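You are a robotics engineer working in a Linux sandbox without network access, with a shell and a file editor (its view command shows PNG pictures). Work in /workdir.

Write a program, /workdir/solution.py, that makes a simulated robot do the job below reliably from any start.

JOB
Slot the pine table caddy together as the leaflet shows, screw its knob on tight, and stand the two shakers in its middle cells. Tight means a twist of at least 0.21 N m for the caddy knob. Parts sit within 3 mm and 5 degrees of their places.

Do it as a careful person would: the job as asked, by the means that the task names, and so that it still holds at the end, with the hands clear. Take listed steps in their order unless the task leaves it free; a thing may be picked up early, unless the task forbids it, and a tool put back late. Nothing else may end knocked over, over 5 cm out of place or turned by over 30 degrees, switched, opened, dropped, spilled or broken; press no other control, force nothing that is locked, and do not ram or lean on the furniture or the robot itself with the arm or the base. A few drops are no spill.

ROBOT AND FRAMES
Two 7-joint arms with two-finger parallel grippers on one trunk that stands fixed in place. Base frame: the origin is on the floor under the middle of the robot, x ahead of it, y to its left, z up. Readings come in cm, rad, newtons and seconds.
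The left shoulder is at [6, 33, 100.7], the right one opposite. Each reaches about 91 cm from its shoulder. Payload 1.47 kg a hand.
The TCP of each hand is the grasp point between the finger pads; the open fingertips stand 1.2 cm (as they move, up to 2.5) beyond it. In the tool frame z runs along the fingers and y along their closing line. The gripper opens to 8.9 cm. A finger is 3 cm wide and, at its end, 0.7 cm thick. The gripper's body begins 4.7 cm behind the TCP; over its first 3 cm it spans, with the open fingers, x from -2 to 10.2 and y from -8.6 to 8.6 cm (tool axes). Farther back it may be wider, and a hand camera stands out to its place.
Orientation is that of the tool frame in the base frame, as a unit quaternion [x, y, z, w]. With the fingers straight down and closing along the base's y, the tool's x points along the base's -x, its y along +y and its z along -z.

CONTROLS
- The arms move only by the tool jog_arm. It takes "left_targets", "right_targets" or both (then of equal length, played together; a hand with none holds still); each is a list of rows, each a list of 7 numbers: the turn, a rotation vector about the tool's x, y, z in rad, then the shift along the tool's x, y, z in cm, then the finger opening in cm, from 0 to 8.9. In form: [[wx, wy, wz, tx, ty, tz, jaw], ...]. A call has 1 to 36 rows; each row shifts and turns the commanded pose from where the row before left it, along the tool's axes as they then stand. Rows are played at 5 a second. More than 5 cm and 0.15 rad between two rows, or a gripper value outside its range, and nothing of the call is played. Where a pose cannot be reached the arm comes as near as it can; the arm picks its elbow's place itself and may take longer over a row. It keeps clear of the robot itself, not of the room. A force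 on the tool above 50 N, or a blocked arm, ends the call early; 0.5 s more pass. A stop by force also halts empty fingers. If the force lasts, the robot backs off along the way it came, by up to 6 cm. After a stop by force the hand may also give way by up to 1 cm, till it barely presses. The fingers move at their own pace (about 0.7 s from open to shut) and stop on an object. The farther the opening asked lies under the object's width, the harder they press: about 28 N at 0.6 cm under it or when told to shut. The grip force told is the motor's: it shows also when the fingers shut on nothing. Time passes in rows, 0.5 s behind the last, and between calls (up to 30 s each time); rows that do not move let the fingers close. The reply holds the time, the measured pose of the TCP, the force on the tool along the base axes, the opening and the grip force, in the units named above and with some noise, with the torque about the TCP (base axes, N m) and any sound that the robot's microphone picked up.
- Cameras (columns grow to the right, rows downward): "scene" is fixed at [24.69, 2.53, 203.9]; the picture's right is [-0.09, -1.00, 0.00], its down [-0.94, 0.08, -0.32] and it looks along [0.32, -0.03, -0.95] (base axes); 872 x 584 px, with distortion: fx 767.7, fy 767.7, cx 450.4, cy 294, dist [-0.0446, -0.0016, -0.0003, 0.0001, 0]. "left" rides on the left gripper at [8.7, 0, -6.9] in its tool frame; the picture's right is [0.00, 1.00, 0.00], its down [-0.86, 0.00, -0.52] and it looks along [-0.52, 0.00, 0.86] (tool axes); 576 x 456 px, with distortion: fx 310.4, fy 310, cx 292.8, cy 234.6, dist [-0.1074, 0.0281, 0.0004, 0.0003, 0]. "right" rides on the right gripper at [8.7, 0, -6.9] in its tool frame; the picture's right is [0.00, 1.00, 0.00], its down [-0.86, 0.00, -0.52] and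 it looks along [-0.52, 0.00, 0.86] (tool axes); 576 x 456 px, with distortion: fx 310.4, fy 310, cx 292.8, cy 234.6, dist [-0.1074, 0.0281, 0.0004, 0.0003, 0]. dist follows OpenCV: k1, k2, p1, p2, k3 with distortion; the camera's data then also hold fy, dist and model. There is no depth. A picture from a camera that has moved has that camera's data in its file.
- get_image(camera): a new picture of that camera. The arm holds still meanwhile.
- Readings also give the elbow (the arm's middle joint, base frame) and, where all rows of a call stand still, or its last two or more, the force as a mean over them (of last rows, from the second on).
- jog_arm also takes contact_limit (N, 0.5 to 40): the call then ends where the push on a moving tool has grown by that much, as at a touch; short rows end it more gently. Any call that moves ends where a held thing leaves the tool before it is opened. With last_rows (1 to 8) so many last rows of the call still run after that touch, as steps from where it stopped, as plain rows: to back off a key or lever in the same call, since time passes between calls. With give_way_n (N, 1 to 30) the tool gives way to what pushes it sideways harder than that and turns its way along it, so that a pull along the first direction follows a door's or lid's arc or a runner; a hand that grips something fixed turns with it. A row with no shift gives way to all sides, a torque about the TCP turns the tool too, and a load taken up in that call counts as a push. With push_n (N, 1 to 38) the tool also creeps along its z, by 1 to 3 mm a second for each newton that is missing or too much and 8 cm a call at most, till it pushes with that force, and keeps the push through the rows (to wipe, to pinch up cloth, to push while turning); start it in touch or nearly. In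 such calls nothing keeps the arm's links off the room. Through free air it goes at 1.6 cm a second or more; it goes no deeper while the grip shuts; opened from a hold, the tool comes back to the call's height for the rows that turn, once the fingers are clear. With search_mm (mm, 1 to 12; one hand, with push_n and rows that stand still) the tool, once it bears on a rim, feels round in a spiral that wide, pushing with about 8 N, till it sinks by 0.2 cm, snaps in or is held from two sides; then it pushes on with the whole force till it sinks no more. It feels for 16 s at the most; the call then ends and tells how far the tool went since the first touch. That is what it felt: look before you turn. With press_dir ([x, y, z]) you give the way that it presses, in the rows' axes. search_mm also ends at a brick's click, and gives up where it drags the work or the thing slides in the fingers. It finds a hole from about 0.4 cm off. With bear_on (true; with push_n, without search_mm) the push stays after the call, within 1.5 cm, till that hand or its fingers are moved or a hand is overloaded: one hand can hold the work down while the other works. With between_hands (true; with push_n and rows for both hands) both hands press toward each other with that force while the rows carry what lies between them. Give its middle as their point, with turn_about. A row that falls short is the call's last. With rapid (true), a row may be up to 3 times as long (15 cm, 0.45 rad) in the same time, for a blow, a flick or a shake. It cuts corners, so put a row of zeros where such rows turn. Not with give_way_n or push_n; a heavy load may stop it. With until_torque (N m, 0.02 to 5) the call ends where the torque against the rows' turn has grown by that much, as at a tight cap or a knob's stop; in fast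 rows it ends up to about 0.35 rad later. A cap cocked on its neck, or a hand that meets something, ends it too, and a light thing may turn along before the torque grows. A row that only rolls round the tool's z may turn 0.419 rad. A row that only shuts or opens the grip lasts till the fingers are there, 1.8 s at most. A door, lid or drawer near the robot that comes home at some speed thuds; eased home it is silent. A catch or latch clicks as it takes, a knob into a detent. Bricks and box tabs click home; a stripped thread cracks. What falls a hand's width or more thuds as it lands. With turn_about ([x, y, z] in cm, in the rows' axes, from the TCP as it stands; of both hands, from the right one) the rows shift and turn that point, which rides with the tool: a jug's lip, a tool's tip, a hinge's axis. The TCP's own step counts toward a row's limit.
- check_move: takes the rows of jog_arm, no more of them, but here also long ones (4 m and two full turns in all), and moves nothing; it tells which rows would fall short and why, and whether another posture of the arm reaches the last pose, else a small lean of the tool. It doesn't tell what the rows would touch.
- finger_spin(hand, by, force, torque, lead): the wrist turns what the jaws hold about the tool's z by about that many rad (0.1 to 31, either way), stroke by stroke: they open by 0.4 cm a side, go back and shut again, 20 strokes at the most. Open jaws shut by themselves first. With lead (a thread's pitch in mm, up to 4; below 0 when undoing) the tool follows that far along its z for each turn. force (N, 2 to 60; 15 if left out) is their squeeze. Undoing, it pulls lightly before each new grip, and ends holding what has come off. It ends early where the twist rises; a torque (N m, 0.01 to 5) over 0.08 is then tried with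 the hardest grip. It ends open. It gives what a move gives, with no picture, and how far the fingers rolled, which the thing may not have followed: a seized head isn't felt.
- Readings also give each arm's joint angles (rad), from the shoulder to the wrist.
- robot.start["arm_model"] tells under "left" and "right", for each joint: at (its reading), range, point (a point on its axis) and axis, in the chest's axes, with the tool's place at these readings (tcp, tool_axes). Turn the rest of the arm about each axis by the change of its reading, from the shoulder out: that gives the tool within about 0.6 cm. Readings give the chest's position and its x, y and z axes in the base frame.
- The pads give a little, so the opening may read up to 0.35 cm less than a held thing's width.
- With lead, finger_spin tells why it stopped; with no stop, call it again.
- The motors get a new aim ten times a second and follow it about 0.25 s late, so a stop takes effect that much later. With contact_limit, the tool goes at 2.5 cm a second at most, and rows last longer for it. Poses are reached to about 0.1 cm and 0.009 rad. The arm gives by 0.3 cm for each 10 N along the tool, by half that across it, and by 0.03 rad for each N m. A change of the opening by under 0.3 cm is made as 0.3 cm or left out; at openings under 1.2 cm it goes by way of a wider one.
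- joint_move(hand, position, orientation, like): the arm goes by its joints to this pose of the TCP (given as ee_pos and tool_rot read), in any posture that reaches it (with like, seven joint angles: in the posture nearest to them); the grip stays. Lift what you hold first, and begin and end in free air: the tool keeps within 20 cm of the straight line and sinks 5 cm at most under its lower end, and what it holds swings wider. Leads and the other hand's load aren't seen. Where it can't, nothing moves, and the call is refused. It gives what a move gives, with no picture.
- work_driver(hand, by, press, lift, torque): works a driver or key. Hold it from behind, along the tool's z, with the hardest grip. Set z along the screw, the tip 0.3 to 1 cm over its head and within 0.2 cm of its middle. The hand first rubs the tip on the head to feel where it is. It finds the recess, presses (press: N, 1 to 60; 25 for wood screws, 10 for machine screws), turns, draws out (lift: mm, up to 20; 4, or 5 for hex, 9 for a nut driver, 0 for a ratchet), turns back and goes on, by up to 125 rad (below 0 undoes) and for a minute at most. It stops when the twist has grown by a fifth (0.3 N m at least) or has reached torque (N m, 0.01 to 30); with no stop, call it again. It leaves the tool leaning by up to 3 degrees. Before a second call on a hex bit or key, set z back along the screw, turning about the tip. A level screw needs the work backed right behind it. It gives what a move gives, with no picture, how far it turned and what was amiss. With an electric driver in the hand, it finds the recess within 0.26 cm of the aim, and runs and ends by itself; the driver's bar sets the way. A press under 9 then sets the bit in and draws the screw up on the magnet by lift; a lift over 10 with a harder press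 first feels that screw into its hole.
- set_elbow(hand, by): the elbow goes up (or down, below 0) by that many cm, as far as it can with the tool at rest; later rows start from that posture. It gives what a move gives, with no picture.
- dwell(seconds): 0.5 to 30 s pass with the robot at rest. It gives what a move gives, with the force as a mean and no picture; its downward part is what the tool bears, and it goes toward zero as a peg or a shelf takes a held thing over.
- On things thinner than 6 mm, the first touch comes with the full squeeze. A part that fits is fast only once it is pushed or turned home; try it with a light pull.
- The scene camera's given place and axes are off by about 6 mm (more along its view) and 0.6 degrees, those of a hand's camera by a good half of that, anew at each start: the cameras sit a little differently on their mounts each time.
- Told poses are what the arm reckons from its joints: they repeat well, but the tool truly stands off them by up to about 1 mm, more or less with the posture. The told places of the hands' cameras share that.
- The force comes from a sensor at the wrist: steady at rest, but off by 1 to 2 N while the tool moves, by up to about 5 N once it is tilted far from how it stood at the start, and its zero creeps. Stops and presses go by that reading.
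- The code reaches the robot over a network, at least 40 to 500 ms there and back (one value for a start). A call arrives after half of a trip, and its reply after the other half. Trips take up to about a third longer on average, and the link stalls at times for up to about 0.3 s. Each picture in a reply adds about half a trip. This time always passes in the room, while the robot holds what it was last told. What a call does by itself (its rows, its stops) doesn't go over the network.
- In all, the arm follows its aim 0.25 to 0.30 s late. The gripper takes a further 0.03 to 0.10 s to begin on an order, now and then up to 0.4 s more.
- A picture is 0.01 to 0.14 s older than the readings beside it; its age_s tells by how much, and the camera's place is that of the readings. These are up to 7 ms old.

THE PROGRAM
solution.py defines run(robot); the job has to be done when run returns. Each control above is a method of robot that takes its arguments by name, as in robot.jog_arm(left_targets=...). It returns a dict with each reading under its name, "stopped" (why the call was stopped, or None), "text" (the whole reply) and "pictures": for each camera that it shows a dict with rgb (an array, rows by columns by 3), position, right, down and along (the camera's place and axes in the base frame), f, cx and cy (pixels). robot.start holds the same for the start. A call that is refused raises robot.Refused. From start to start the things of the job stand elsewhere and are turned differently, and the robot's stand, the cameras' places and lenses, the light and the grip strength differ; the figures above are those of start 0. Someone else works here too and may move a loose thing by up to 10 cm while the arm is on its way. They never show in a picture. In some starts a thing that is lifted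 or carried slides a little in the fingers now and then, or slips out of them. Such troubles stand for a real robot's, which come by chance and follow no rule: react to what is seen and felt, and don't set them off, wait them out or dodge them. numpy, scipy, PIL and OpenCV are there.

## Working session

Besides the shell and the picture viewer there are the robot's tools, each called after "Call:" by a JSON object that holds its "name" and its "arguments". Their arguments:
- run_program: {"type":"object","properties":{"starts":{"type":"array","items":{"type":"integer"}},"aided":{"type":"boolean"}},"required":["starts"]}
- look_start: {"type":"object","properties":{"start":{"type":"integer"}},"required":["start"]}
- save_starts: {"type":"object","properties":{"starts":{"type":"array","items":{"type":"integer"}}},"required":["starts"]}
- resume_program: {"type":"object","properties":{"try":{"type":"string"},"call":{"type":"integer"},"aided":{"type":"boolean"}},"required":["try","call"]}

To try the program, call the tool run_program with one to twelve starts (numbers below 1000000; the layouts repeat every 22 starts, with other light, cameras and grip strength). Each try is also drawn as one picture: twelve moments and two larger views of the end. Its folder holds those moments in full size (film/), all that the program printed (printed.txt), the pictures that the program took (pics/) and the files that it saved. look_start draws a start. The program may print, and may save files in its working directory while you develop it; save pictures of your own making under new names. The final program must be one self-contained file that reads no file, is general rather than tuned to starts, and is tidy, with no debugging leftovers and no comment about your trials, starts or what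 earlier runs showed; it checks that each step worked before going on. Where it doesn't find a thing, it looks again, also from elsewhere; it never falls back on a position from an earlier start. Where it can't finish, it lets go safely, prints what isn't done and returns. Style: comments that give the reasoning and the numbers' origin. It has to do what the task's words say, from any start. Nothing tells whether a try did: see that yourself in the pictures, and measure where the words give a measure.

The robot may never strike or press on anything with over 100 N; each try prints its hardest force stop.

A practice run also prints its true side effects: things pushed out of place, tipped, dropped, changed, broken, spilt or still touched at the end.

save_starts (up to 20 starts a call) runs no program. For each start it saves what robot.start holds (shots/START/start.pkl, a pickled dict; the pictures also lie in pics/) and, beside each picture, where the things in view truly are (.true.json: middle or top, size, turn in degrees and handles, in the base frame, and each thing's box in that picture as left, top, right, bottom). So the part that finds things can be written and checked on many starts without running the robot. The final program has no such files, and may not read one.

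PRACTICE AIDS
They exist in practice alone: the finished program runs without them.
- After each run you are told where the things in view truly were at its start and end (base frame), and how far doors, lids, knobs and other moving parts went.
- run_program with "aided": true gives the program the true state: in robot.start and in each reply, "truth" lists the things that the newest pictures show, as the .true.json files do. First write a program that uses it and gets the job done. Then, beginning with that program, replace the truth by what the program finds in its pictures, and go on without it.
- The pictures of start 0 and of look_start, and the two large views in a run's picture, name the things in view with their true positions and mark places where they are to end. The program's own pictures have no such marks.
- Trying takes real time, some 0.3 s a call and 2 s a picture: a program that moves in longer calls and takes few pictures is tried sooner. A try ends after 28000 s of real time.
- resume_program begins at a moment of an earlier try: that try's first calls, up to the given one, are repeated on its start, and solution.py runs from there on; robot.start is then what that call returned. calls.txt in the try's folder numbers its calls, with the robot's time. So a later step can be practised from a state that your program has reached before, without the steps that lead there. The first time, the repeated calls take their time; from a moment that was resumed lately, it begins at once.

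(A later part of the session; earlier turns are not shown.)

```bash
cd /workdir; ls; wc -l src/*.py dev/*.py
```

```text
dev
pics
runs
shots
solution.py
src
start0
   304 src/10_geometry.py
   151 src/20_parts.py
   354 src/30_vision.py
   219 src/40_scene.py
   265 src/50_arm.py
   211 src/60_crew.py
   336 src/70_handling.py
   301 src/80_job.py
     1 dev/am12.py
    19 dev/cam0.py
     9 dev/data.py
    32 dev/e1.py
    32 dev/e2.py
    28 dev/e3.py
    24 dev/e4.py
    17 dev/e5.py
    22 dev/e6.py
    20 dev/e7.py
    75 dev/lib0.py
   198 dev/mock.py
     9 dev/mont.py
     8 dev/summ.py
    35 dev/t1.py
    15 dev/t2.py
    21 dev/t3.py
    15 dev/t4.py
    24 dev/t5.py
    24 dev/vis.py
  2769 total
```

```bash
cd /workdir; cat src/10_geometry.py src/20_parts.py
```

```text
import collections
import contextlib
import functools
import itertools

import cv2
import numpy as np
from scipy.spatial import cKDTree
from scipy.spatial.distance import cdist
from scipy.spatial.transform import Rotation

EX, EY, EZ = np.eye(3)
DEG = np.pi / 180
norm = np.linalg.norm


class Trouble(Exception):
    """A step did not work out; the text says what was seen or felt."""


# ---------------------------------------------------------------- poses

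def vec(*v):
    return np.array(v, float)


def unit(v):
    return v / np.maximum(norm(v, axis=-1, keepdims=True), 1e-12)


def rot(w):
    """Rotation matrix of a rotation vector."""
    return cv2.Rodrigues(np.array(w, float))[0]


def rotvec(R):
    return Rotation.from_matrix(R).as_rotvec()


def spin(yaw):
    return rot(EZ * yaw)


def wrap(angle, period=2 * np.pi):
    return (angle + period / 2) % period - period / 2


def heading(v):
    return np.arctan2(v[1], v[0])


def angle_between(a, b):
    return np.arctan2(norm(np.cross(a, b)), np.dot(a, b))


def swing(a, b):
    """The smallest rotation that takes direction a to direction b."""
    return rot(unit(np.cross(a, b)) * angle_between(a, b))


def tool_axes(yaw, tilt=0.0):
    """Fingers down, camera toward `yaw`, then the fingers swung by `tilt` toward `yaw`."""
    return spin(yaw) @ rot(-EY * tilt) @ np.diag([1.0, -1.0, -1.0])


class Frame:
    """A rigid pose, given in its parent's axes (the base frame if it has none)."""

    pivot = np.zeros(3)     # the point, in its own axes, about which it is turned

    def __init__(self, t=(0, 0, 0), R=np.eye(3), parent=None):
        self.t, self.R, self.parent = np.array(t, float), np.array(R, float), parent

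    def __matmul__(self, other):
        return Frame(self.t + self.R @ other.t, self.R @ other.R)

    def inverse(self):
        return Frame(-self.R.T @ self.t, self.R.T)

    def world(self):
        return self.parent.world() @ self if self.parent else Frame(self.t, self.R)

    def chain(self):
        return [self] + (self.parent.chain() if self.parent else [])

    def put(self, pose, parent=None):
        """Take the given base-frame pose, and from now on ride with `parent`."""
        own = parent.world().inverse() @ pose if parent else pose
        self.t, self.R, self.parent = own.t.copy(), own.R.copy(), parent

    def nudge(self, d):
        """Shift by d[:3] and turn by d[3:], both in the frame's own axes."""
        pivot = self.out(self.pivot + d[:3])
        self.R = self.R @ rot(d[3:])
        self.t = pivot - self.R @ self.pivot

    def moved(self, d):
        return Frame(self.t + d, self.R)

    def toward(self, other, s):
        """The pose a share s of the way to the other."""
        return Frame(self.t + s * (other.t - self.t), self.R @ rot(s * rotvec(self.R.T @ other.R)))

    def apart(self, other):
        """Distance and angle to another pose."""
        cosine = (np.trace(self.R.T @ other.R) - 1) / 2
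        return norm(other.t - self.t), np.arccos(np.clip(cosine, -1, 1))

    def offset_from(self, other):
        """The nudge that takes the other pose to this one."""
        return np.r_[other.into(self.out(self.pivot)) - self.pivot, rotvec(other.R.T @ self.R)]

    def out(self, p):
        return np.asarray(p) @ self.R.T + self.t

    def into(self, p):
        return (np.asarray(p) - self.t) @ self.R

    def carry(self, balls):
        """Balls (x, y, z, radius) given in this frame, in the parent's axes."""
        return np.c_[self.out(balls[:, :3]), balls[:, 3]]


# ---------------------------------------------------------------- shapes

def rectangle(x0, x1, y0, y1):
    return [(x0, y0), (x1, y0), (x1, y1), (x0, y1)]


def circle(radius, x=0.0, y=0.0, n=24):
    return [(x + radius * np.cos(a), y + radius * np.sin(a))
            for a in np.arange(n) * 2 * np.pi / n]


def along_line(a, b, spacing, trim=0.0):
    """Evenly spread points from a to b, kept `trim` from the ends, and their direction."""
    length = norm(b - a)
    n = max(1, int(round((length - 2 * trim) / spacing)))
    s = (np.arange(n) + 0.5) / n * max(length - 2 * trim, 0) + min(trim, length / 2)
    d = (b - a) / length
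    return a + s[:, None] * d, np.tile(d, (n, 1))


def box_distance(box, points):
    """Distance to a thing's bounding box, below zero inside."""
    d = np.maximum(box.low - points, points - box.high)
    return norm(np.maximum(d, 0), axis=-1) + np.minimum(d.max(-1), 0)


class Prism:
    """An outline drawn out from `lo` to `hi` along one axis.

    `pieces` are convex outlines that together fill it; they give the solid. `holes` are
    outlines cut into the `hi` face.
    """

    def __init__(self, outline, axis, lo, hi, pieces=None, holes=()):
        self.axis, self.others = axis, [i for i in range(3) if i != axis]
        lines = []
        for loop, levels in [(outline, (lo, hi))] + [(h, (hi,)) for h in holes]:
            for a, b in zip(loop, loop[1:] + loop[:1]):
                lines += [(self._point(a, w), self._point(b, w)) for w in levels]
                if len(levels) == 2:
                    lines.append((self._point(a, lo), self._point(a, hi)))
        # Short edges get closer samples: notches alone fix a board along its length.
        samples = [along_line(a, b, 0.2 if norm(b - a) < 3.5 else 0.5, 0.12)
                   for a, b in lines]
        self.points, self.tangents = (np.vstack(s) for s in zip(*samples))
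        self.solids = [self._planes(np.array(p, float), lo, hi) for p in pieces or [outline]]
        corners = np.array([self._point(p, w) for p in outline for w in (lo, hi)])
        self.low, self.high = corners.min(0), corners.max(0)
        _, kept = np.unique(np.rint(self.points / 0.8), axis=0, return_index=True)
        self.balls = np.c_[self.points[kept], np.zeros(len(kept))]

    def _point(self, p, w):
        return np.insert(np.array(p, float), self.axis, w)

    def _planes(self, loop, lo, hi):
        side = np.roll(loop, -1, 0) - loop
        normal = unit(side[:, ::-1] * [1, -1])
        normal *= np.sign(((loop - loop.mean(0)) * normal).sum(1))[:, None]
        up = np.eye(3)[self.axis]
        return (np.vstack([np.insert(normal, self.axis, 0, axis=1), up, -up]),
                np.r_[(normal * loop).sum(1), hi, -lo])

    def edges(self, eye):
        return self.points, self.tangents

    def hides(self, eye, points):
        """Whether the solid lies between the eye and each point."""
        hidden = np.zeros(len(points), bool)
        for normals, offsets in self.solids:
            # The solid is shrunk by 0.15 mm so that it doesn't hide its own edges.
            room = offsets - 0.015 - normals @ eye
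            rate = (points - eye) @ normals.T
            s = room / np.where(np.abs(rate) < 1e-9, 1e-9, rate)
            enter = np.where(rate <= -1e-9, s, 0).max(1)
            leave = np.where(rate > -1e-9, s, 1).min(1)
            hidden |= enter < leave
        return hidden

    def distance(self, points):
        return box_distance(self, points)


def block(x0, x1, y0, y1, z0, z1):
    return Prism(rectangle(x0, x1, y0, y1), 2, z0, z1)


class Turned:
    """A body of revolution about z: (height, radius) pairs, and rings that show as edges."""

    def __init__(self, profile, rings=()):
        self.h, self.r = np.array(profile, float).T
        self.rings = rings
        self.low = vec(-self.r.max(), -self.r.max(), self.h[0])
        self.high = vec(self.r.max(), self.r.max(), self.h[-1])
        h = np.linspace(self.h[0] + 0.6 * self.r[0], self.h[-1] - 0.6 * self.r[-1], 8)
        self.balls = np.c_[0 * h, 0 * h, h, self.radius(h)]

    def radius(self, h):
        return np.interp(h, self.h, self.r)

    def band(self, h0, h1):
        """Points all round between two heights, with their outward directions."""
        h = np.repeat(np.linspace(h0, h1, 5), 16)
        out = np.tile(np.c_[circle(1, n=16), np.zeros(16)], (5, 1))
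        slope = (self.radius(h + 0.04) - self.radius(h - 0.04)) / 0.08
        return (out * self.radius(h)[:, None] + EZ * h[:, None], unit(out - EZ * slope[:, None]))

    def edges(self, eye):
        points, tangents = [np.zeros((0, 3))], [np.zeros((0, 3))]
        for h, r in self.rings:
            ring = np.array(circle(1, n=max(10, int(r * 28))))
            points.append(np.c_[r * ring, np.full(len(ring), h)])
            tangents.append(np.c_[-ring[:, 1], ring[:, 0], np.zeros(len(ring))])
        # The outline is where the line of sight grazes the surface.
        h = np.arange(self.h[0] + 0.1, self.h[-1], 0.2)
        r, slope = self.radius(h), (self.radius(h + 0.04) - self.radius(h - 0.04)) / 0.08
        c = (r + slope * (eye[2] - h)) / max(np.hypot(*eye[:2]), 1e-6)
        h, r, slope, c = (v[np.abs(c) < 0.95] for v in (h, r, slope, c))
        for side in (1, -1):
            a = heading(eye) + side * np.arccos(c)
            p = np.c_[r * np.cos(a), r * np.sin(a), h]
            points.append(p)
            tangents.append(unit(np.cross(np.c_[np.cos(a), np.sin(a), -slope], p - eye)))
        return np.vstack(points), np.vstack(tangents)

    def hides(self, eye, points):
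        # Test each ray where it is nearest to the axis, and in slices along the axis.
        d = points - eye
        levels = np.linspace(self.h[0] + 0.05, self.h[-1] - 0.05, 24)
        nearest = -(d[:, :2] @ eye[:2]) / np.maximum((d[:, :2] ** 2).sum(1), 1e-9)
        s = np.c_[nearest, (levels - eye[2]) / np.where(np.abs(d[:, 2:]) < 1e-6, 1e-6, d[:, 2:])]
        p = eye + np.clip(s, 0, 1)[..., None] * d[:, None]
        return (self.distance(p) < -0.04).any(1)

    def distance(self, points):
        h = points[..., 2]
        side = np.hypot(points[..., 0], points[..., 1]) - self.radius(h)
        end = np.maximum(self.h[0] - h, h - self.h[-1])
        return (np.hypot(np.maximum(side, 0), np.maximum(end, 0))
                + np.minimum(np.maximum(side, end), 0))


class Body(Frame):
    """A thing in the room: its shapes and where it is believed to be."""

    def __init__(self, name, shapes, t=(0, 0, 0), R=np.eye(3), parent=None, patches=()):
        super().__init__(t, R, parent)
        self.name, self.shapes = name, shapes
        self.patches = patches      # (colour, points, normals) on its surface
        self.low = np.min([s.low for s in shapes], 0)
        self.high = np.max([s.high for s in shapes], 0)
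        self.pivot = (shapes[0].low + shapes[0].high) / 2
        self.balls = np.vstack([s.balls for s in shapes])   # its rough form, for keeping clear
        self.home = None            # where it belongs in the thing that it rides with
        self.play = np.zeros(6)     # how far it can move about there
        self.tipped = False         # whether it may rest at a slant

    def middle(self):
        return self.world().out(self.pivot)

    def hides(self, eye, points):
        pose = self.world()
        eye, points = pose.into(eye), pose.into(points)
        # Only rays that pass through the bounding box need the exact test.
        d = points - eye
        d = np.where(np.abs(d) < 1e-9, 1e-9, d)
        a, b = (self.low - eye) / d, (self.high - eye) / d
        near = np.maximum(np.minimum(a, b).max(1), 0) < np.minimum(np.maximum(a, b).min(1), 1)
        hidden = np.zeros(len(points), bool)
        if near.any():
            hidden[near] = np.any([s.hides(eye, points[near]) for s in self.shapes], 0)
        return hidden

    def distance(self, points):
        """Distance to the body; beyond 8 cm only that to its bounding box."""
        points = self.world().into(points)
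        distance = box_distance(self, points)
        near = distance < 8
        if near.any():
            distance[near] = np.min([s.distance(points[near]) for s in self.shapes], 0)
        return distance


# ---------------------------------------------------------------- the kit, measured (cm)

FLOOR_THICK, POST_TOP = 1.4, 10.1
RAIL_AT = 6.8                       # side rails' distance from the floor's long axis
CROSS_AT = (-10.2, -3.4, 3.4, 10.2)  # cross boards' places along that axis
NOTCH, CHAMFER, TAB = 0.95, 0.25, 1.0
MAT_THICK = 1.2
SHAKER_HEIGHT, KNOB_HEIGHT = 9.6, 7.2


def comb(length, notches, width, edge, root, corner):
    """The convex teeth of one notched edge of a board, from height `root` to `edge`."""
    way = np.sign(edge - root)
    ends = [-length / 2] + [x + s * width / 2 for x in notches for s in (-1, 1)] + [length / 2]
    teeth = []
    for a, b in zip(ends[::2], ends[1::2]):
        ca, cb = (corner if abs(x) == length / 2 else CHAMFER for x in (a, b))
        tooth = [(a, root), (a, edge - way * ca), (a + ca, edge),
                 (b - cb, edge), (b, edge - way * cb), (b, root)]
        teeth.append(list(dict.fromkeys(tooth)))
    return teeth


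def board_shape(length, thick, lower, upper):
    """A board on edge (x along it, z up) from the teeth of its lower and upper edges."""
    bottom, top = sum(lower, []), sum(upper, [])
    z0, z1 = bottom[0][1], top[0][1]
    if bottom[0][0] > -length / 2:
        bottom = [(-length / 2, z0)] + bottom + [(length / 2, z0)]
    else:
        bottom = bottom[1:-1]
    deep = [[(x, z + 0.1 * way * (z == root)) for x, z in tooth]
            for teeth, way, root in ((lower, 1, z0), (upper, -1, z1)) for tooth in teeth]
    web = [rectangle(-length / 2, length / 2, z0, z1)]
    return Prism(bottom + top[-2:0:-1], 1, -thick / 2, thick / 2, web + deep)


def tab(x):
    return [(x + dx, z) for dx, z in [(-1.45, TAB), (-1.45, CHAMFER), (CHAMFER - 1.45, 0),
                                      (1.45 - CHAMFER, 0), (1.45, CHAMFER), (1.45, TAB)]]


# Each part's origin is the middle of its underside.
SIDE_RAIL = [board_shape(24, 0.8, [tab(-6.8), tab(6.8)],
                         comb(24, CROSS_AT, NOTCH, 5.6, 3.3, 0.45))]
CROSS_BOARD = [board_shape(17, 0.8, comb(17, (-RAIL_AT, RAIL_AT), NOTCH, 0, 2.3, 0),
                           comb(17, (0,), 1.55, 6.0, 3.0, 0.45))]
MIDDLE_RAIL = [board_shape(24, 1.4, comb(24, CROSS_AT, NOTCH, 0, 3.0, 0),
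                           comb(24, (), 0, 7.2, 5.0, 0.45)),
               Turned([(7.1, 0.0), (7.2, 0.0)], [(7.2, 0.4)])]
FLOOR = [Prism(rectangle(-12, 12, -8.5, 8.5), 2, 0, FLOOR_THICK,
               holes=[rectangle(x - 1.525, x + 1.525, y - NOTCH / 2, y + NOTCH / 2)
                      for x in (-6.8, 6.8) for y in (-RAIL_AT, RAIL_AT)]),
         Turned([(FLOOR_THICK, 0.3), (POST_TOP, 0.3)])]
MAT = [block(-16.5, 16.5, -36, 36, -MAT_THICK, 0)]    # origin in its top
SHAKER = [Turned([(0, 1.83), (0.3, 1.98), (4.9, 1.95), (8.0, 1.7), (9.05, 1.74), (9.6, 1.2)],
                 [(0, 1.83), (7.95, 1.72), (9.05, 1.74), (9.6, 1.2)])]
KNOB = [Turned([(0, 1.17), (1.8, 1.17), (1.81, 0.87), (3.5, 0.78), (4.5, 1.33), (5.8, 1.57),
                (6.7, 1.38), (7.2, 0.82)], [(0, 1.17), (1.8, 1.17), (7.2, 0.82)])]
RACK_BASE = 0.5

# Play as standard deviations (cm, rad): slots are 1.5 to 2 mm wider than the boards.
RACK_PLAY = vec(0.15, 0.05, 0.02, 1 * DEG, 0.1 * DEG, 0.3 * DEG)
JOINT_PLAY = vec(0.04, 0.04, 0.02, 0.7 * DEG, 0.1 * DEG, 0.2 * DEG)


def flat_patch(colour, xs, ys, zs, normal):
    points = np.array(list(itertools.product(xs, ys, zs)), float)
    return colour, points, np.tile(normal, (len(points), 1))


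def new_floor():
    slots = [x + d for x in (-6.8, 6.8) for d in (-0.8, 0, 0.8)]
    return Body("caddy floor", FLOOR, patches=[
        flat_patch("wood", (-11, -4, 4, 11), (-7.8, -3, 3, 7.8), [FLOOR_THICK], EZ),
        flat_patch("dark", slots, (-RAIL_AT, RAIL_AT), [FLOOR_THICK], EZ)])


def new_board(name, shapes):
    length, half, height = shapes[0].high
    xs = [s * x for x in (1.6, 2.4, 4.6, 5.6, 8.0, 9.0) for s in (-1, 1) if x < length - 0.4]
    faces = [flat_patch("wood", xs, [0], [height], EZ)]
    faces += [flat_patch("wood", xs, [s * half], (2, height - 1), s * EY) for s in (-1, 1)]
    return Body(name, shapes, patches=[("wood", *(np.vstack([f[k] for f in faces]) for k in (1, 2)))])


def new_rack(name, length, width, boards):
    """A rack with its boards, given as (name, shapes, place across the rack)."""
    shapes = [block(-length / 2, length / 2, -width / 2, width / 2, 0, RACK_BASE)]
    for _, board, y in boards:
        for s in (-1, 1):
            rib = y + s * (board[0].high[1] + 0.3)
            shapes.append(block(-length / 2, length / 2, rib - 0.2, rib + 0.2, RACK_BASE, 2.1))
    between = [(a[2] + b[2]) / 2 for a, b in zip(boards, boards[1:])]
    rack = Body(name, shapes, patches=[flat_patch("grey", (-4, -2, 0, 2, 4), between, [RACK_BASE], EZ)])
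    parts = [new_board(part, board) for part, board, _ in boards]
    for part, (_, _, y) in zip(parts, boards):
        part.home, part.play = Frame((0, y, RACK_BASE)), RACK_PLAY
        part.put(part.home, rack)
    return rack, parts


def new_shaker(name, colour):
    lid = flat_patch("grey", (-0.9, 0, 0.9), (-0.2, 0.2), [SHAKER_HEIGHT], EZ)
    cap = (np.vstack(pair) for pair in zip(lid[1:], SHAKER[0].band(8.6, 9.5)))
    return Body(name, SHAKER, patches=[(colour, *SHAKER[0].band(1.5, 7)), ("grey", *cap)])


def new_knob():
    return Body("knob", KNOB, patches=[("brass", *KNOB[0].band(0.3, 1.5)),
                                       ("red", *KNOB[0].band(3.8, 6.9))])


OPEN = 8.9


def fingertip(gap):
    """How far the tips stand beyond the TCP: they swing on 5.5 cm links, from 1.2 to 2.5 cm."""
    return np.sqrt(5.5 ** 2 - (gap / 2 - 0.85) ** 2) - 3.0


@functools.lru_cache(None)
def hand_shapes(gap):
    """What a hand hides in pictures (tool frame), a little too large."""
    tip = fingertip(gap)
    shapes = [block(-3.9, 3.9, -4.5, 4.5, -21, -6.0)]
    for s in (1, -1):
        finger = rectangle(0, 0.9, tip - 4.3, tip + 0.1)
        link = [(0, tip - 2.6), (1.6, tip - 2.6), (5.6 - gap / 2.6, -7), (-gap / 4, -7)]
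        shapes += [Prism([(s * (gap / 2 + y), z) for y, z in outline], 0, -half, half)
                   for outline, half in ((finger, 1.6), (link, 1.5))]
    return shapes


@functools.lru_cache(None)
def hand_balls(gap):
    """A hand as balls (x, y, z, radius) in its tool frame: palm, housing, camera and fingers."""
    tip = fingertip(gap)
    balls = [(0, y, -6.7, 2.0) for y in (-2, 0, 2)] + [(0, y, -9, 2.0) for y in (-3.3, 3.3)]
    balls += [(0, 0, z, 4.3) for z in (-12, -15.5, -19, -22.5)]
    balls += [(9.4, 0, -8.1, 2.4), (6.5, 0, -11, 1.8)]
    for s in (1, -1):
        for back in np.arange(5) * 0.7:
            r = 0.38 + 0.06 * back
            balls += [(x, s * (gap / 2 + r), tip - 0.35 - back, r)
                      for x in np.linspace(r - 1.55, 1.55 - r, 4)]
        for y, back, r in ((1.1, 4.3, 1.1), (1.9, 5.4, 1.4), (2.7, 6.6, 1.5)):
            balls += [(x, s * (gap / 2 + y), tip - back, r) for x in (-0.5, 0.5)]
    return np.array(balls)
```

```bash
cd /workdir; cat src/30_vision.py
```

```text
# ---------------------------------------------------------------- pictures

def sample(image, uv):
    """The image's values at sub-pixel places."""
    flat = uv.reshape(-1, 2).astype(np.float32)
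    grid = np.pad(flat, ((0, -len(flat) % 256 + 256), (0, 0))).reshape(-1, 256, 2)
    values = cv2.remap(image, grid, None, cv2.INTER_LINEAR, borderMode=cv2.BORDER_REPLICATE)
    return values.reshape(-1, *image.shape[2:])[:len(flat)].reshape(uv.shape[:-1] + image.shape[2:])


def ramp(x, x0, x1):
    return np.clip((x - x0) / (x1 - x0), 0, 1)


def chroma(rgb):
    """Log ratios red/green and blue/green, which shadows hardly change."""
    log = np.log(cv2.GaussianBlur(rgb.astype(np.float32), (0, 0), 0.8) + 8)
    return log[..., 0] - log[..., 1], log[..., 2] - log[..., 1]


def white_balance(rgb):
    """Channel gains that bring the green cutting board to its usual colour."""
    u, v = chroma(rgb)
    green = (u < -0.08) & (v < -0.03) & (rgb[..., 1] > 50)
    if green.mean() < 0.02:
        return np.ones(3, np.float32)
    return (vec(125, 155, 132) / np.median(rgb[green], 0)).astype(np.float32)


def classify(rgb):
    """Soft colour classes. Typical (u, v): cutting board (-.21, -.16), pine (.16...6, -.4...-.7),
    brass (.3, -1.35), the knob's wood (.6, -.47), steel, salt and racks (0, 0)."""
    u, v = chroma(rgb)
    bright = cv2.GaussianBlur(rgb.max(2).astype(np.float32), (0, 0), 0.8)
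    grey = ramp(u, -0.17, -0.11) * ramp(u - 0.5 * v, 0.32, 0.2)
    return {"green": ramp(u, -0.07, -0.13) * ramp(v, 0.03, -0.03),
            "wood": ramp(u - 0.5 * v, 0.1, 0.25),
            "brass": ramp(-v - 1.2 * u, 0.3, 0.65),
            "red": ramp(u + 0.5 * v, 0.1, 0.26) * ramp(bright, 200, 150),
            "grey": grey,
            "white": grey * ramp(bright, 70, 120),
            "dark": ramp(bright, 110, 70)}


class View:
    """A picture with its camera: told pose, then the mount's error, then the arm's."""

    def __init__(self, picture, mount=None, blockers=()):
        self.rgb = np.asarray(picture["rgb"]).astype(np.float32)
        self.size = vec(self.rgb.shape[1], self.rgb.shape[0])
        self.focal = vec(picture["f"], picture.get("fy", picture["f"]))
        self.centre = vec(picture["cx"], picture["cy"])
        self.dist = np.array(picture.get("dist", np.zeros(5)), float)
        u, _, v = np.linalg.svd(np.array([picture[k] for k in ("right", "down", "along")]).T)
        self.told = Frame(picture["position"], u @ v)
        self.mount, self.slack = mount or Frame(), Frame()
        self.blockers = list(blockers)
        self.gain, self._colours = white_balance(self.rgb), None
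        smooth = cv2.GaussianBlur(self.rgb, (0, 0), 0.7)
        self.gx = cv2.Sobel(smooth, cv2.CV_32F, 1, 0, scale=1 / 8)
        self.gy = cv2.Sobel(smooth, cv2.CV_32F, 0, 1, scale=1 / 8)
        self.light = cv2.GaussianBlur(self.rgb.max(2), (0, 0), 4) + 30

    def colours(self):
        """How well each pixel fits each colour, from 0 to 1."""
        if self._colours is None:
            self._colours = classify(self.rgb * self.gain)
        return self._colours

    def camera(self):
        return self.told @ self.mount @ self.slack

    def project(self, points):
        p = self.camera().into(points)
        z = np.maximum(p[..., 2], 1e-3)
        x, y = np.clip(p[..., 0] / z, -2, 2), np.clip(p[..., 1] / z, -2, 2)
        k1, k2, p1, p2, k3 = self.dist
        r = x * x + y * y
        g = 1 + r * (k1 + r * (k2 + r * k3))
        return np.stack([x * g + 2 * p1 * x * y + p2 * (r + 2 * x * x),
                         y * g + p1 * (r + 2 * y * y) + 2 * p2 * x * y], -1) * self.focal + self.centre

    def shows(self, points, bodies=(), border=4):
        """Whether each point is in the picture and hidden by no body and no hand."""
        uv = self.project(points)
        seen = ((uv > border) & (uv < self.size - 1 - border)).all(-1)
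        seen &= self.camera().into(points)[:, 2] > 2
        for body in [*self.blockers, *bodies]:
            if seen.any():
                seen[seen] = ~body.hides(self.camera().t, points[seen])
        return seen


# ---------------------------------------------------------------- fitting edges

class Edges:
    """The visible edge points of some bodies in one view, and the picture across them."""

    def __init__(self, view, bodies, others, span):
        self.view, self.bodies = view, bodies
        eye = view.camera().t
        own, owner, points, tangents = [], [], [], []
        for i, body in enumerate(bodies):
            pose = body.world()
            for shape in body.shapes:
                p, t = shape.edges(pose.into(eye))
                own.append(p)
                owner.append(np.full(len(p), i))
                points.append(pose.out(p))
                tangents.append(t @ pose.R.T)
        own, owner, points, tangents = map(np.concatenate, (own, owner, points, tangents))
        uv = view.project(points)
        way = (view.project(points + 0.01 * tangents) - uv) / 0.01
        scale = view.focal[0] / norm(points - eye, axis=1)
        keep = norm(way, axis=1) > 0.3 * scale     # not seen end on
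        keep[keep] = view.shows(points[keep], list(dict.fromkeys([*bodies, *others])))
        keep[keep] = self._alone(uv[keep], unit(way[keep]), scale[keep])
        self.own, self.owner, self.uv = own[keep], owner[keep], uv[keep]
        way = unit(way[keep])
        self.normal = way[:, ::-1] * [1, -1]
        self.steps = np.arange(-span, span + 0.1, 0.5)
        self._scan(way)

    @staticmethod
    def _alone(uv, way, scale):
        """Parallel edges 0.6 to 2.5 px apart blur into one and would bias the fit."""
        alone = np.ones(len(uv), bool)
        if len(uv):
            i, j = cKDTree(uv).query_pairs(0.25 * min(scale.max(), 30) + 2.5, output_type="ndarray").T
            d = uv[j] - uv[i]
            across = np.abs(d[:, 0] * way[i, 1] - d[:, 1] * way[i, 0])
            clash = ((np.abs((way[i] * way[j]).sum(1)) > 0.97) & (across > 0.6) & (across < 2.5)
                     & (np.abs((d * way[i]).sum(1)) < 0.26 * scale[i]))
            alone[i[clash]] = alone[j[clash]] = False
        return alone

    def _scan(self, way):
        view, n = self.view, self.normal
        line = self.uv[:, None] + self.steps[:, None] * n[:, None]
        gx, gy = (sum(sample(g, line + s * way[:, None]) for s in (-1, 1)) / 2
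                  for g in (view.gx, view.gy))
        across = norm(gx * n[:, None, :1] + gy * n[:, None, 1:], axis=2)
        along = norm(gx * way[:, None, :1] + gy * way[:, None, 1:], axis=2)
        contrast = np.maximum(across - along, 0) / sample(view.light, line)
        # Saturating, so a faint edge of wood on wood counts nearly as much as a bright one.
        self.strength = contrast ** 2 / (contrast ** 2 + 0.03 ** 2)
        a, b, c = across[:, :-2], across[:, 1:-1], across[:, 2:]
        self.peak_strength = np.where((b > a) & (b >= c), self.strength[:, 1:-1], 0)
        self.peak_at = self.steps[1:-1] + 0.25 * np.clip((a - c) / np.minimum(a - 2 * b + c, -1e-6), -1, 1)

    def points(self):
        points = np.zeros_like(self.own)
        for i, body in enumerate(self.bodies):
            points[self.owner == i] = body.world().out(self.own[self.owner == i])
        return points

    def shift(self, points):
        """How far each edge point has moved across its edge since the scan (px)."""
        return ((self.view.project(points) - self.uv) * self.normal).sum(1)

    def slopes(self, frames):
        """The shifts, and their derivatives by a nudge of each frame (6 columns a frame)."""
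        view, points = self.view, self.points()
        shift = self.shift(points)
        g = np.stack([(self.shift(points + 0.01 * e) - shift) / 0.01 for e in np.eye(3)], 1)
        J = np.zeros((len(points), 6 * len(frames)))
        for k, frame in enumerate(frames):
            if frame is view.slack or frame is view.mount:
                pose, moves = view.camera(), -np.ones(len(points))
            else:
                riders = [i for i, b in enumerate(self.bodies) if frame in b.chain()]
                pose, moves = frame.world(), np.isin(self.owner, riders)
            if moves.any():
                turn = np.cross(points - pose.out(frame.pivot), g)
                J[:, 6 * k:6 * k + 6] = moves[:, None] * np.c_[g @ pose.R, turn @ pose.R]
        return shift, J

    def match(self, shift, blur):
        """Each point's soft match among the peaks near it: its miss (px) and its weight."""
        miss = self.peak_at - shift[:, None]
        w = self.peak_strength * np.exp(-0.5 * (miss / blur) ** 2)
        total = w.sum(1)
        return (w * miss).sum(1) / (total + 1e-9), total / (total + 0.25)

    def agreement(self):
        """Each point's edge strength where the model puts it, from 0 to 1."""
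        miss = self.peak_at - self.shift(self.points())[:, None]
        return (self.peak_strength * np.exp(-0.5 * (miss / 1.0) ** 2)).max(1, initial=0)


def sweep(views, bodies, others, frame, ranges, span=16):
    """Try a grid of nudges of one frame and keep the best; ranges: {axis: (half width, step)}."""
    axes = list(ranges)
    grids = [np.arange(-round(w / s), round(w / s) + 1) * s for w, s in ranges.values()]
    tries = np.array(list(itertools.product(*grids)))
    score = np.zeros(len(tries))
    for view in views:
        edges = Edges(view, bodies, others, span)
        shift, J = edges.slopes([frame])
        used = np.flatnonzero(np.abs(J).sum(1) > 0)
        if not len(used):
            continue
        used = used[::1 + len(used) // 500]
        ridge = cv2.GaussianBlur(edges.peak_strength[used].astype(np.float32), (13, 1), 2.0)
        ridge = np.pad(ridge, ((0, 0), (1, 1)))
        at = (shift[used] + tries @ J[used][:, axes].T - edges.steps[0]) * 2
        at = np.clip(np.rint(at), 0, ridge.shape[1] - 1).astype(int)
        score += ridge[np.arange(len(used)), at].sum(1)
    d = np.zeros(6)
    d[axes] = tries[np.argmax(score - 1e-6 * np.abs(tries).sum(1))]
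    frame.nudge(d)


def fit(views, bodies, others, free, blurs=(2.5, 1.5, 0.8), expected=None):
    """Adjust frames till the bodies' edges lie on the pictures' edges.

    free: {frame: six standard deviations (cm, rad) of its place and turn; 0 holds it}. A frame
    is drawn toward `expected[frame]`, else toward where it stood; a camera's error toward none.
    Returns {body: (mean agreement, number of points seen)}.
    """
    frames = list(free)
    sigma = np.concatenate([free[f] for f in frames] or [[]])
    active = sigma > 0
    cameras = [f for v in views for f in (v.mount, v.slack)]
    homes = [Frame() if f in cameras else Frame(f.t, f.R) for f in frames]
    homes = [(expected or {}).get(f, h) for f, h in zip(frames, homes)]
    for blur in blurs:
        scans = [Edges(v, bodies, others, 2.5 * blur + 2) for v in views]
        for _ in range(4 if frames else 0):
            off = np.concatenate([f.offset_from(h) for f, h in zip(frames, homes)])
            A, b = np.diag(sigma[active] ** -2.0), -off[active] / sigma[active] ** 2
            for edges in scans:
                shift, J = edges.slopes(frames)
                miss, w = edges.match(shift, blur)
                # Neighbouring points share their errors, so each counts as good to about 1 px.
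                J = J[:, active]
                A, b = A + J.T @ (w[:, None] * J), b + J.T @ (w * miss)
            step = np.zeros(len(sigma))
            step[active] = np.linalg.solve(A, b)
            for frame, d in zip(frames, step.reshape(-1, 6)):
                frame.nudge(d)
    owner = np.concatenate([e.owner for e in scans])
    agree = np.concatenate([e.agreement() for e in scans])
    return {body: (agree[owner == i].sum() / max(1, (owner == i).sum()), int((owner == i).sum()))
            for i, body in enumerate(bodies)}


def colour_match(views, body, others):
    """How well the body's worst coloured patch shows where the body is believed to be."""
    pose, scores = body.world(), []
    for colour, points, normals in body.patches:
        points, values = pose.out(points), []
        for view in views:
            p = points[(unit(view.camera().t - points) * (normals @ pose.R.T)).sum(1) > 0.35]
            p = p[view.shows(p, [b for b in others if b is not body])]
            values += list(sample(view.colours()[colour], view.project(p)))
        if len(values) >= 4:
            scores.append(np.mean(values))
    return min(scores, default=0.0)


# ---------------------------------------------------------------- searching the table

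class Plan:
    """A view redrawn from straight above, for any height, over the room the arms can reach."""

    CELL, BINS = 0.2, 12
    X, Y = np.arange(30, 105, CELL), np.arange(-80, 80, CELL)
    MARGIN = 76     # cells; no template reaches farther than 15 cm from its middle

    def __init__(self, view):
        self.view, self.levels, self.maps = view, {}, {}

    def level(self, z):
        """For each cell at this height: its pixel, and whether the picture shows it."""
        if z not in self.levels:
            grid = np.stack(np.broadcast_arrays(self.X[2::5, None], self.Y[None, 2::5], z), -1)
            seen = self.view.shows(grid.reshape(-1, 3), border=0).reshape(grid.shape[:2])
            uv, seen = (cv2.resize(m.astype(np.float32), None, fx=5, fy=5)
                        for m in (self.view.project(grid), seen))
            self.levels[z] = uv, seen > 0.9
        return self.levels[z]

    def warp(self, image, z):
        return cv2.remap(image, self.level(z)[0], None, cv2.INTER_LINEAR)

    def map(self, z, what):
        """A colour class, or (by number) the edges that run in one of BINS directions; 0 to 255."""
        if (z, what) not in self.maps:
            if isinstance(what, str):
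                made = {what: self.warp(self.view.colours()[what], z)}
            else:
                image = cv2.GaussianBlur(self.warp(self.view.rgb, z), (0, 0), 0.6)
                light = (self.warp(self.view.light, z) + 1) ** 2
                gy, gx = (cv2.Sobel(image, cv2.CV_32F, *d, scale=1 / 8) for d in ((1, 0), (0, 1)))
                xx, xy, yy = ((a * b) @ np.ones(3, np.float32) / light
                              for a, b in ((gx, gx), (gx, gy), (gy, gy)))
                made, energy = {}, xx + yy
                for k in range(self.BINS):
                    c, s = (float(f(k * np.pi / self.BINS)) for f in (np.cos, np.sin))
                    along = np.maximum(c * c * xx + 2 * c * s * xy + s * s * yy, 0)
                    made[k] = cv2.blur(np.maximum(energy - 6 * along, 0) / (energy + 0.05 ** 2), (3, 3))
            for key, values in made.items():
                self.maps[z, key] = (255 * values * self.level(z)[1]).astype(np.uint8)
        return self.maps[z, what]

    def search(self, marks, yaws, count):
        """The best places for a template, as (score, Frame)."""
        m = self.MARGIN
        rows, cols = len(self.X) - m, len(self.Y) - m
        best = best_yaw = np.zeros(((rows - m + 1) // 2, (cols - m + 1) // 2), np.float32)
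        for yaw in yaws:
            total, R = np.zeros_like(best), spin(yaw)
            for point, what, weight in marks:
                i, j = np.rint((R @ point)[:2] / self.CELL).astype(int)
                if not isinstance(what, str):
                    what = int(round((what + yaw) * self.BINS / np.pi)) % self.BINS
                total += np.float32(weight / 255) * self.map(round(point[2] * 2) / 2, what)[
                    m + i:rows + i:2, m + j:cols + j:2]
            best, best_yaw = np.maximum(best, total), np.where(total > best, yaw, best_yaw)
        found = []
        for _ in range(count):
            i, j = np.unravel_index(np.argmax(best), best.shape)
            place = Frame((self.X[m + 2 * i], self.Y[m + 2 * j], 0), spin(best_yaw[i, j]))
            found.append((best[i, j], place))
            best[max(i - 5, 0):i + 6, max(j - 5, 0):j + 6] = 0
        return found


def template(bodies):
    """How bodies that stand about the origin look from above, as marks (point, what, weight):
    `what` is a colour or an edge's direction. Edges weigh 1 in all, colours 0.4."""
    eye, colours, points, tangents = vec(0, 0, 5000), [], [], []
    for body in bodies:
        pose = body.world()
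        for shape in body.shapes:
            p, t = shape.edges(pose.into(eye))
            p, t = pose.out(p), t @ pose.R.T
            keep = (np.abs(t[:, 2]) < 0.8) & ~np.any([b.hides(eye, p) for b in bodies], 0)
            if isinstance(shape, Prism) and abs(pose.R[2]).max() > 0.999:
                keep &= p[:, 2] > p[:, 2].max() - 0.3   # only a face's upper edge always shows
            points.append(p[keep])
            tangents.append(t[keep])
        for colour, p, normals in body.patches:
            p = pose.out(p)[(normals @ pose.R.T)[:, 2] > 0.5]
            p = p[:: 1 + len(p) // 14]
            colours += [(q, colour, 1 / len(p)) for q in p]
    total = sum(weight for _, _, weight in colours)
    points, tangents = np.vstack(points), np.vstack(tangents)
    used = np.random.default_rng(0).permutation(len(points))[:110]
    return ([(q, colour, 0.4 * weight / total) for q, colour, weight in colours]
            + [(points[i], heading(tangents[i]), 1 / len(used)) for i in used])
```

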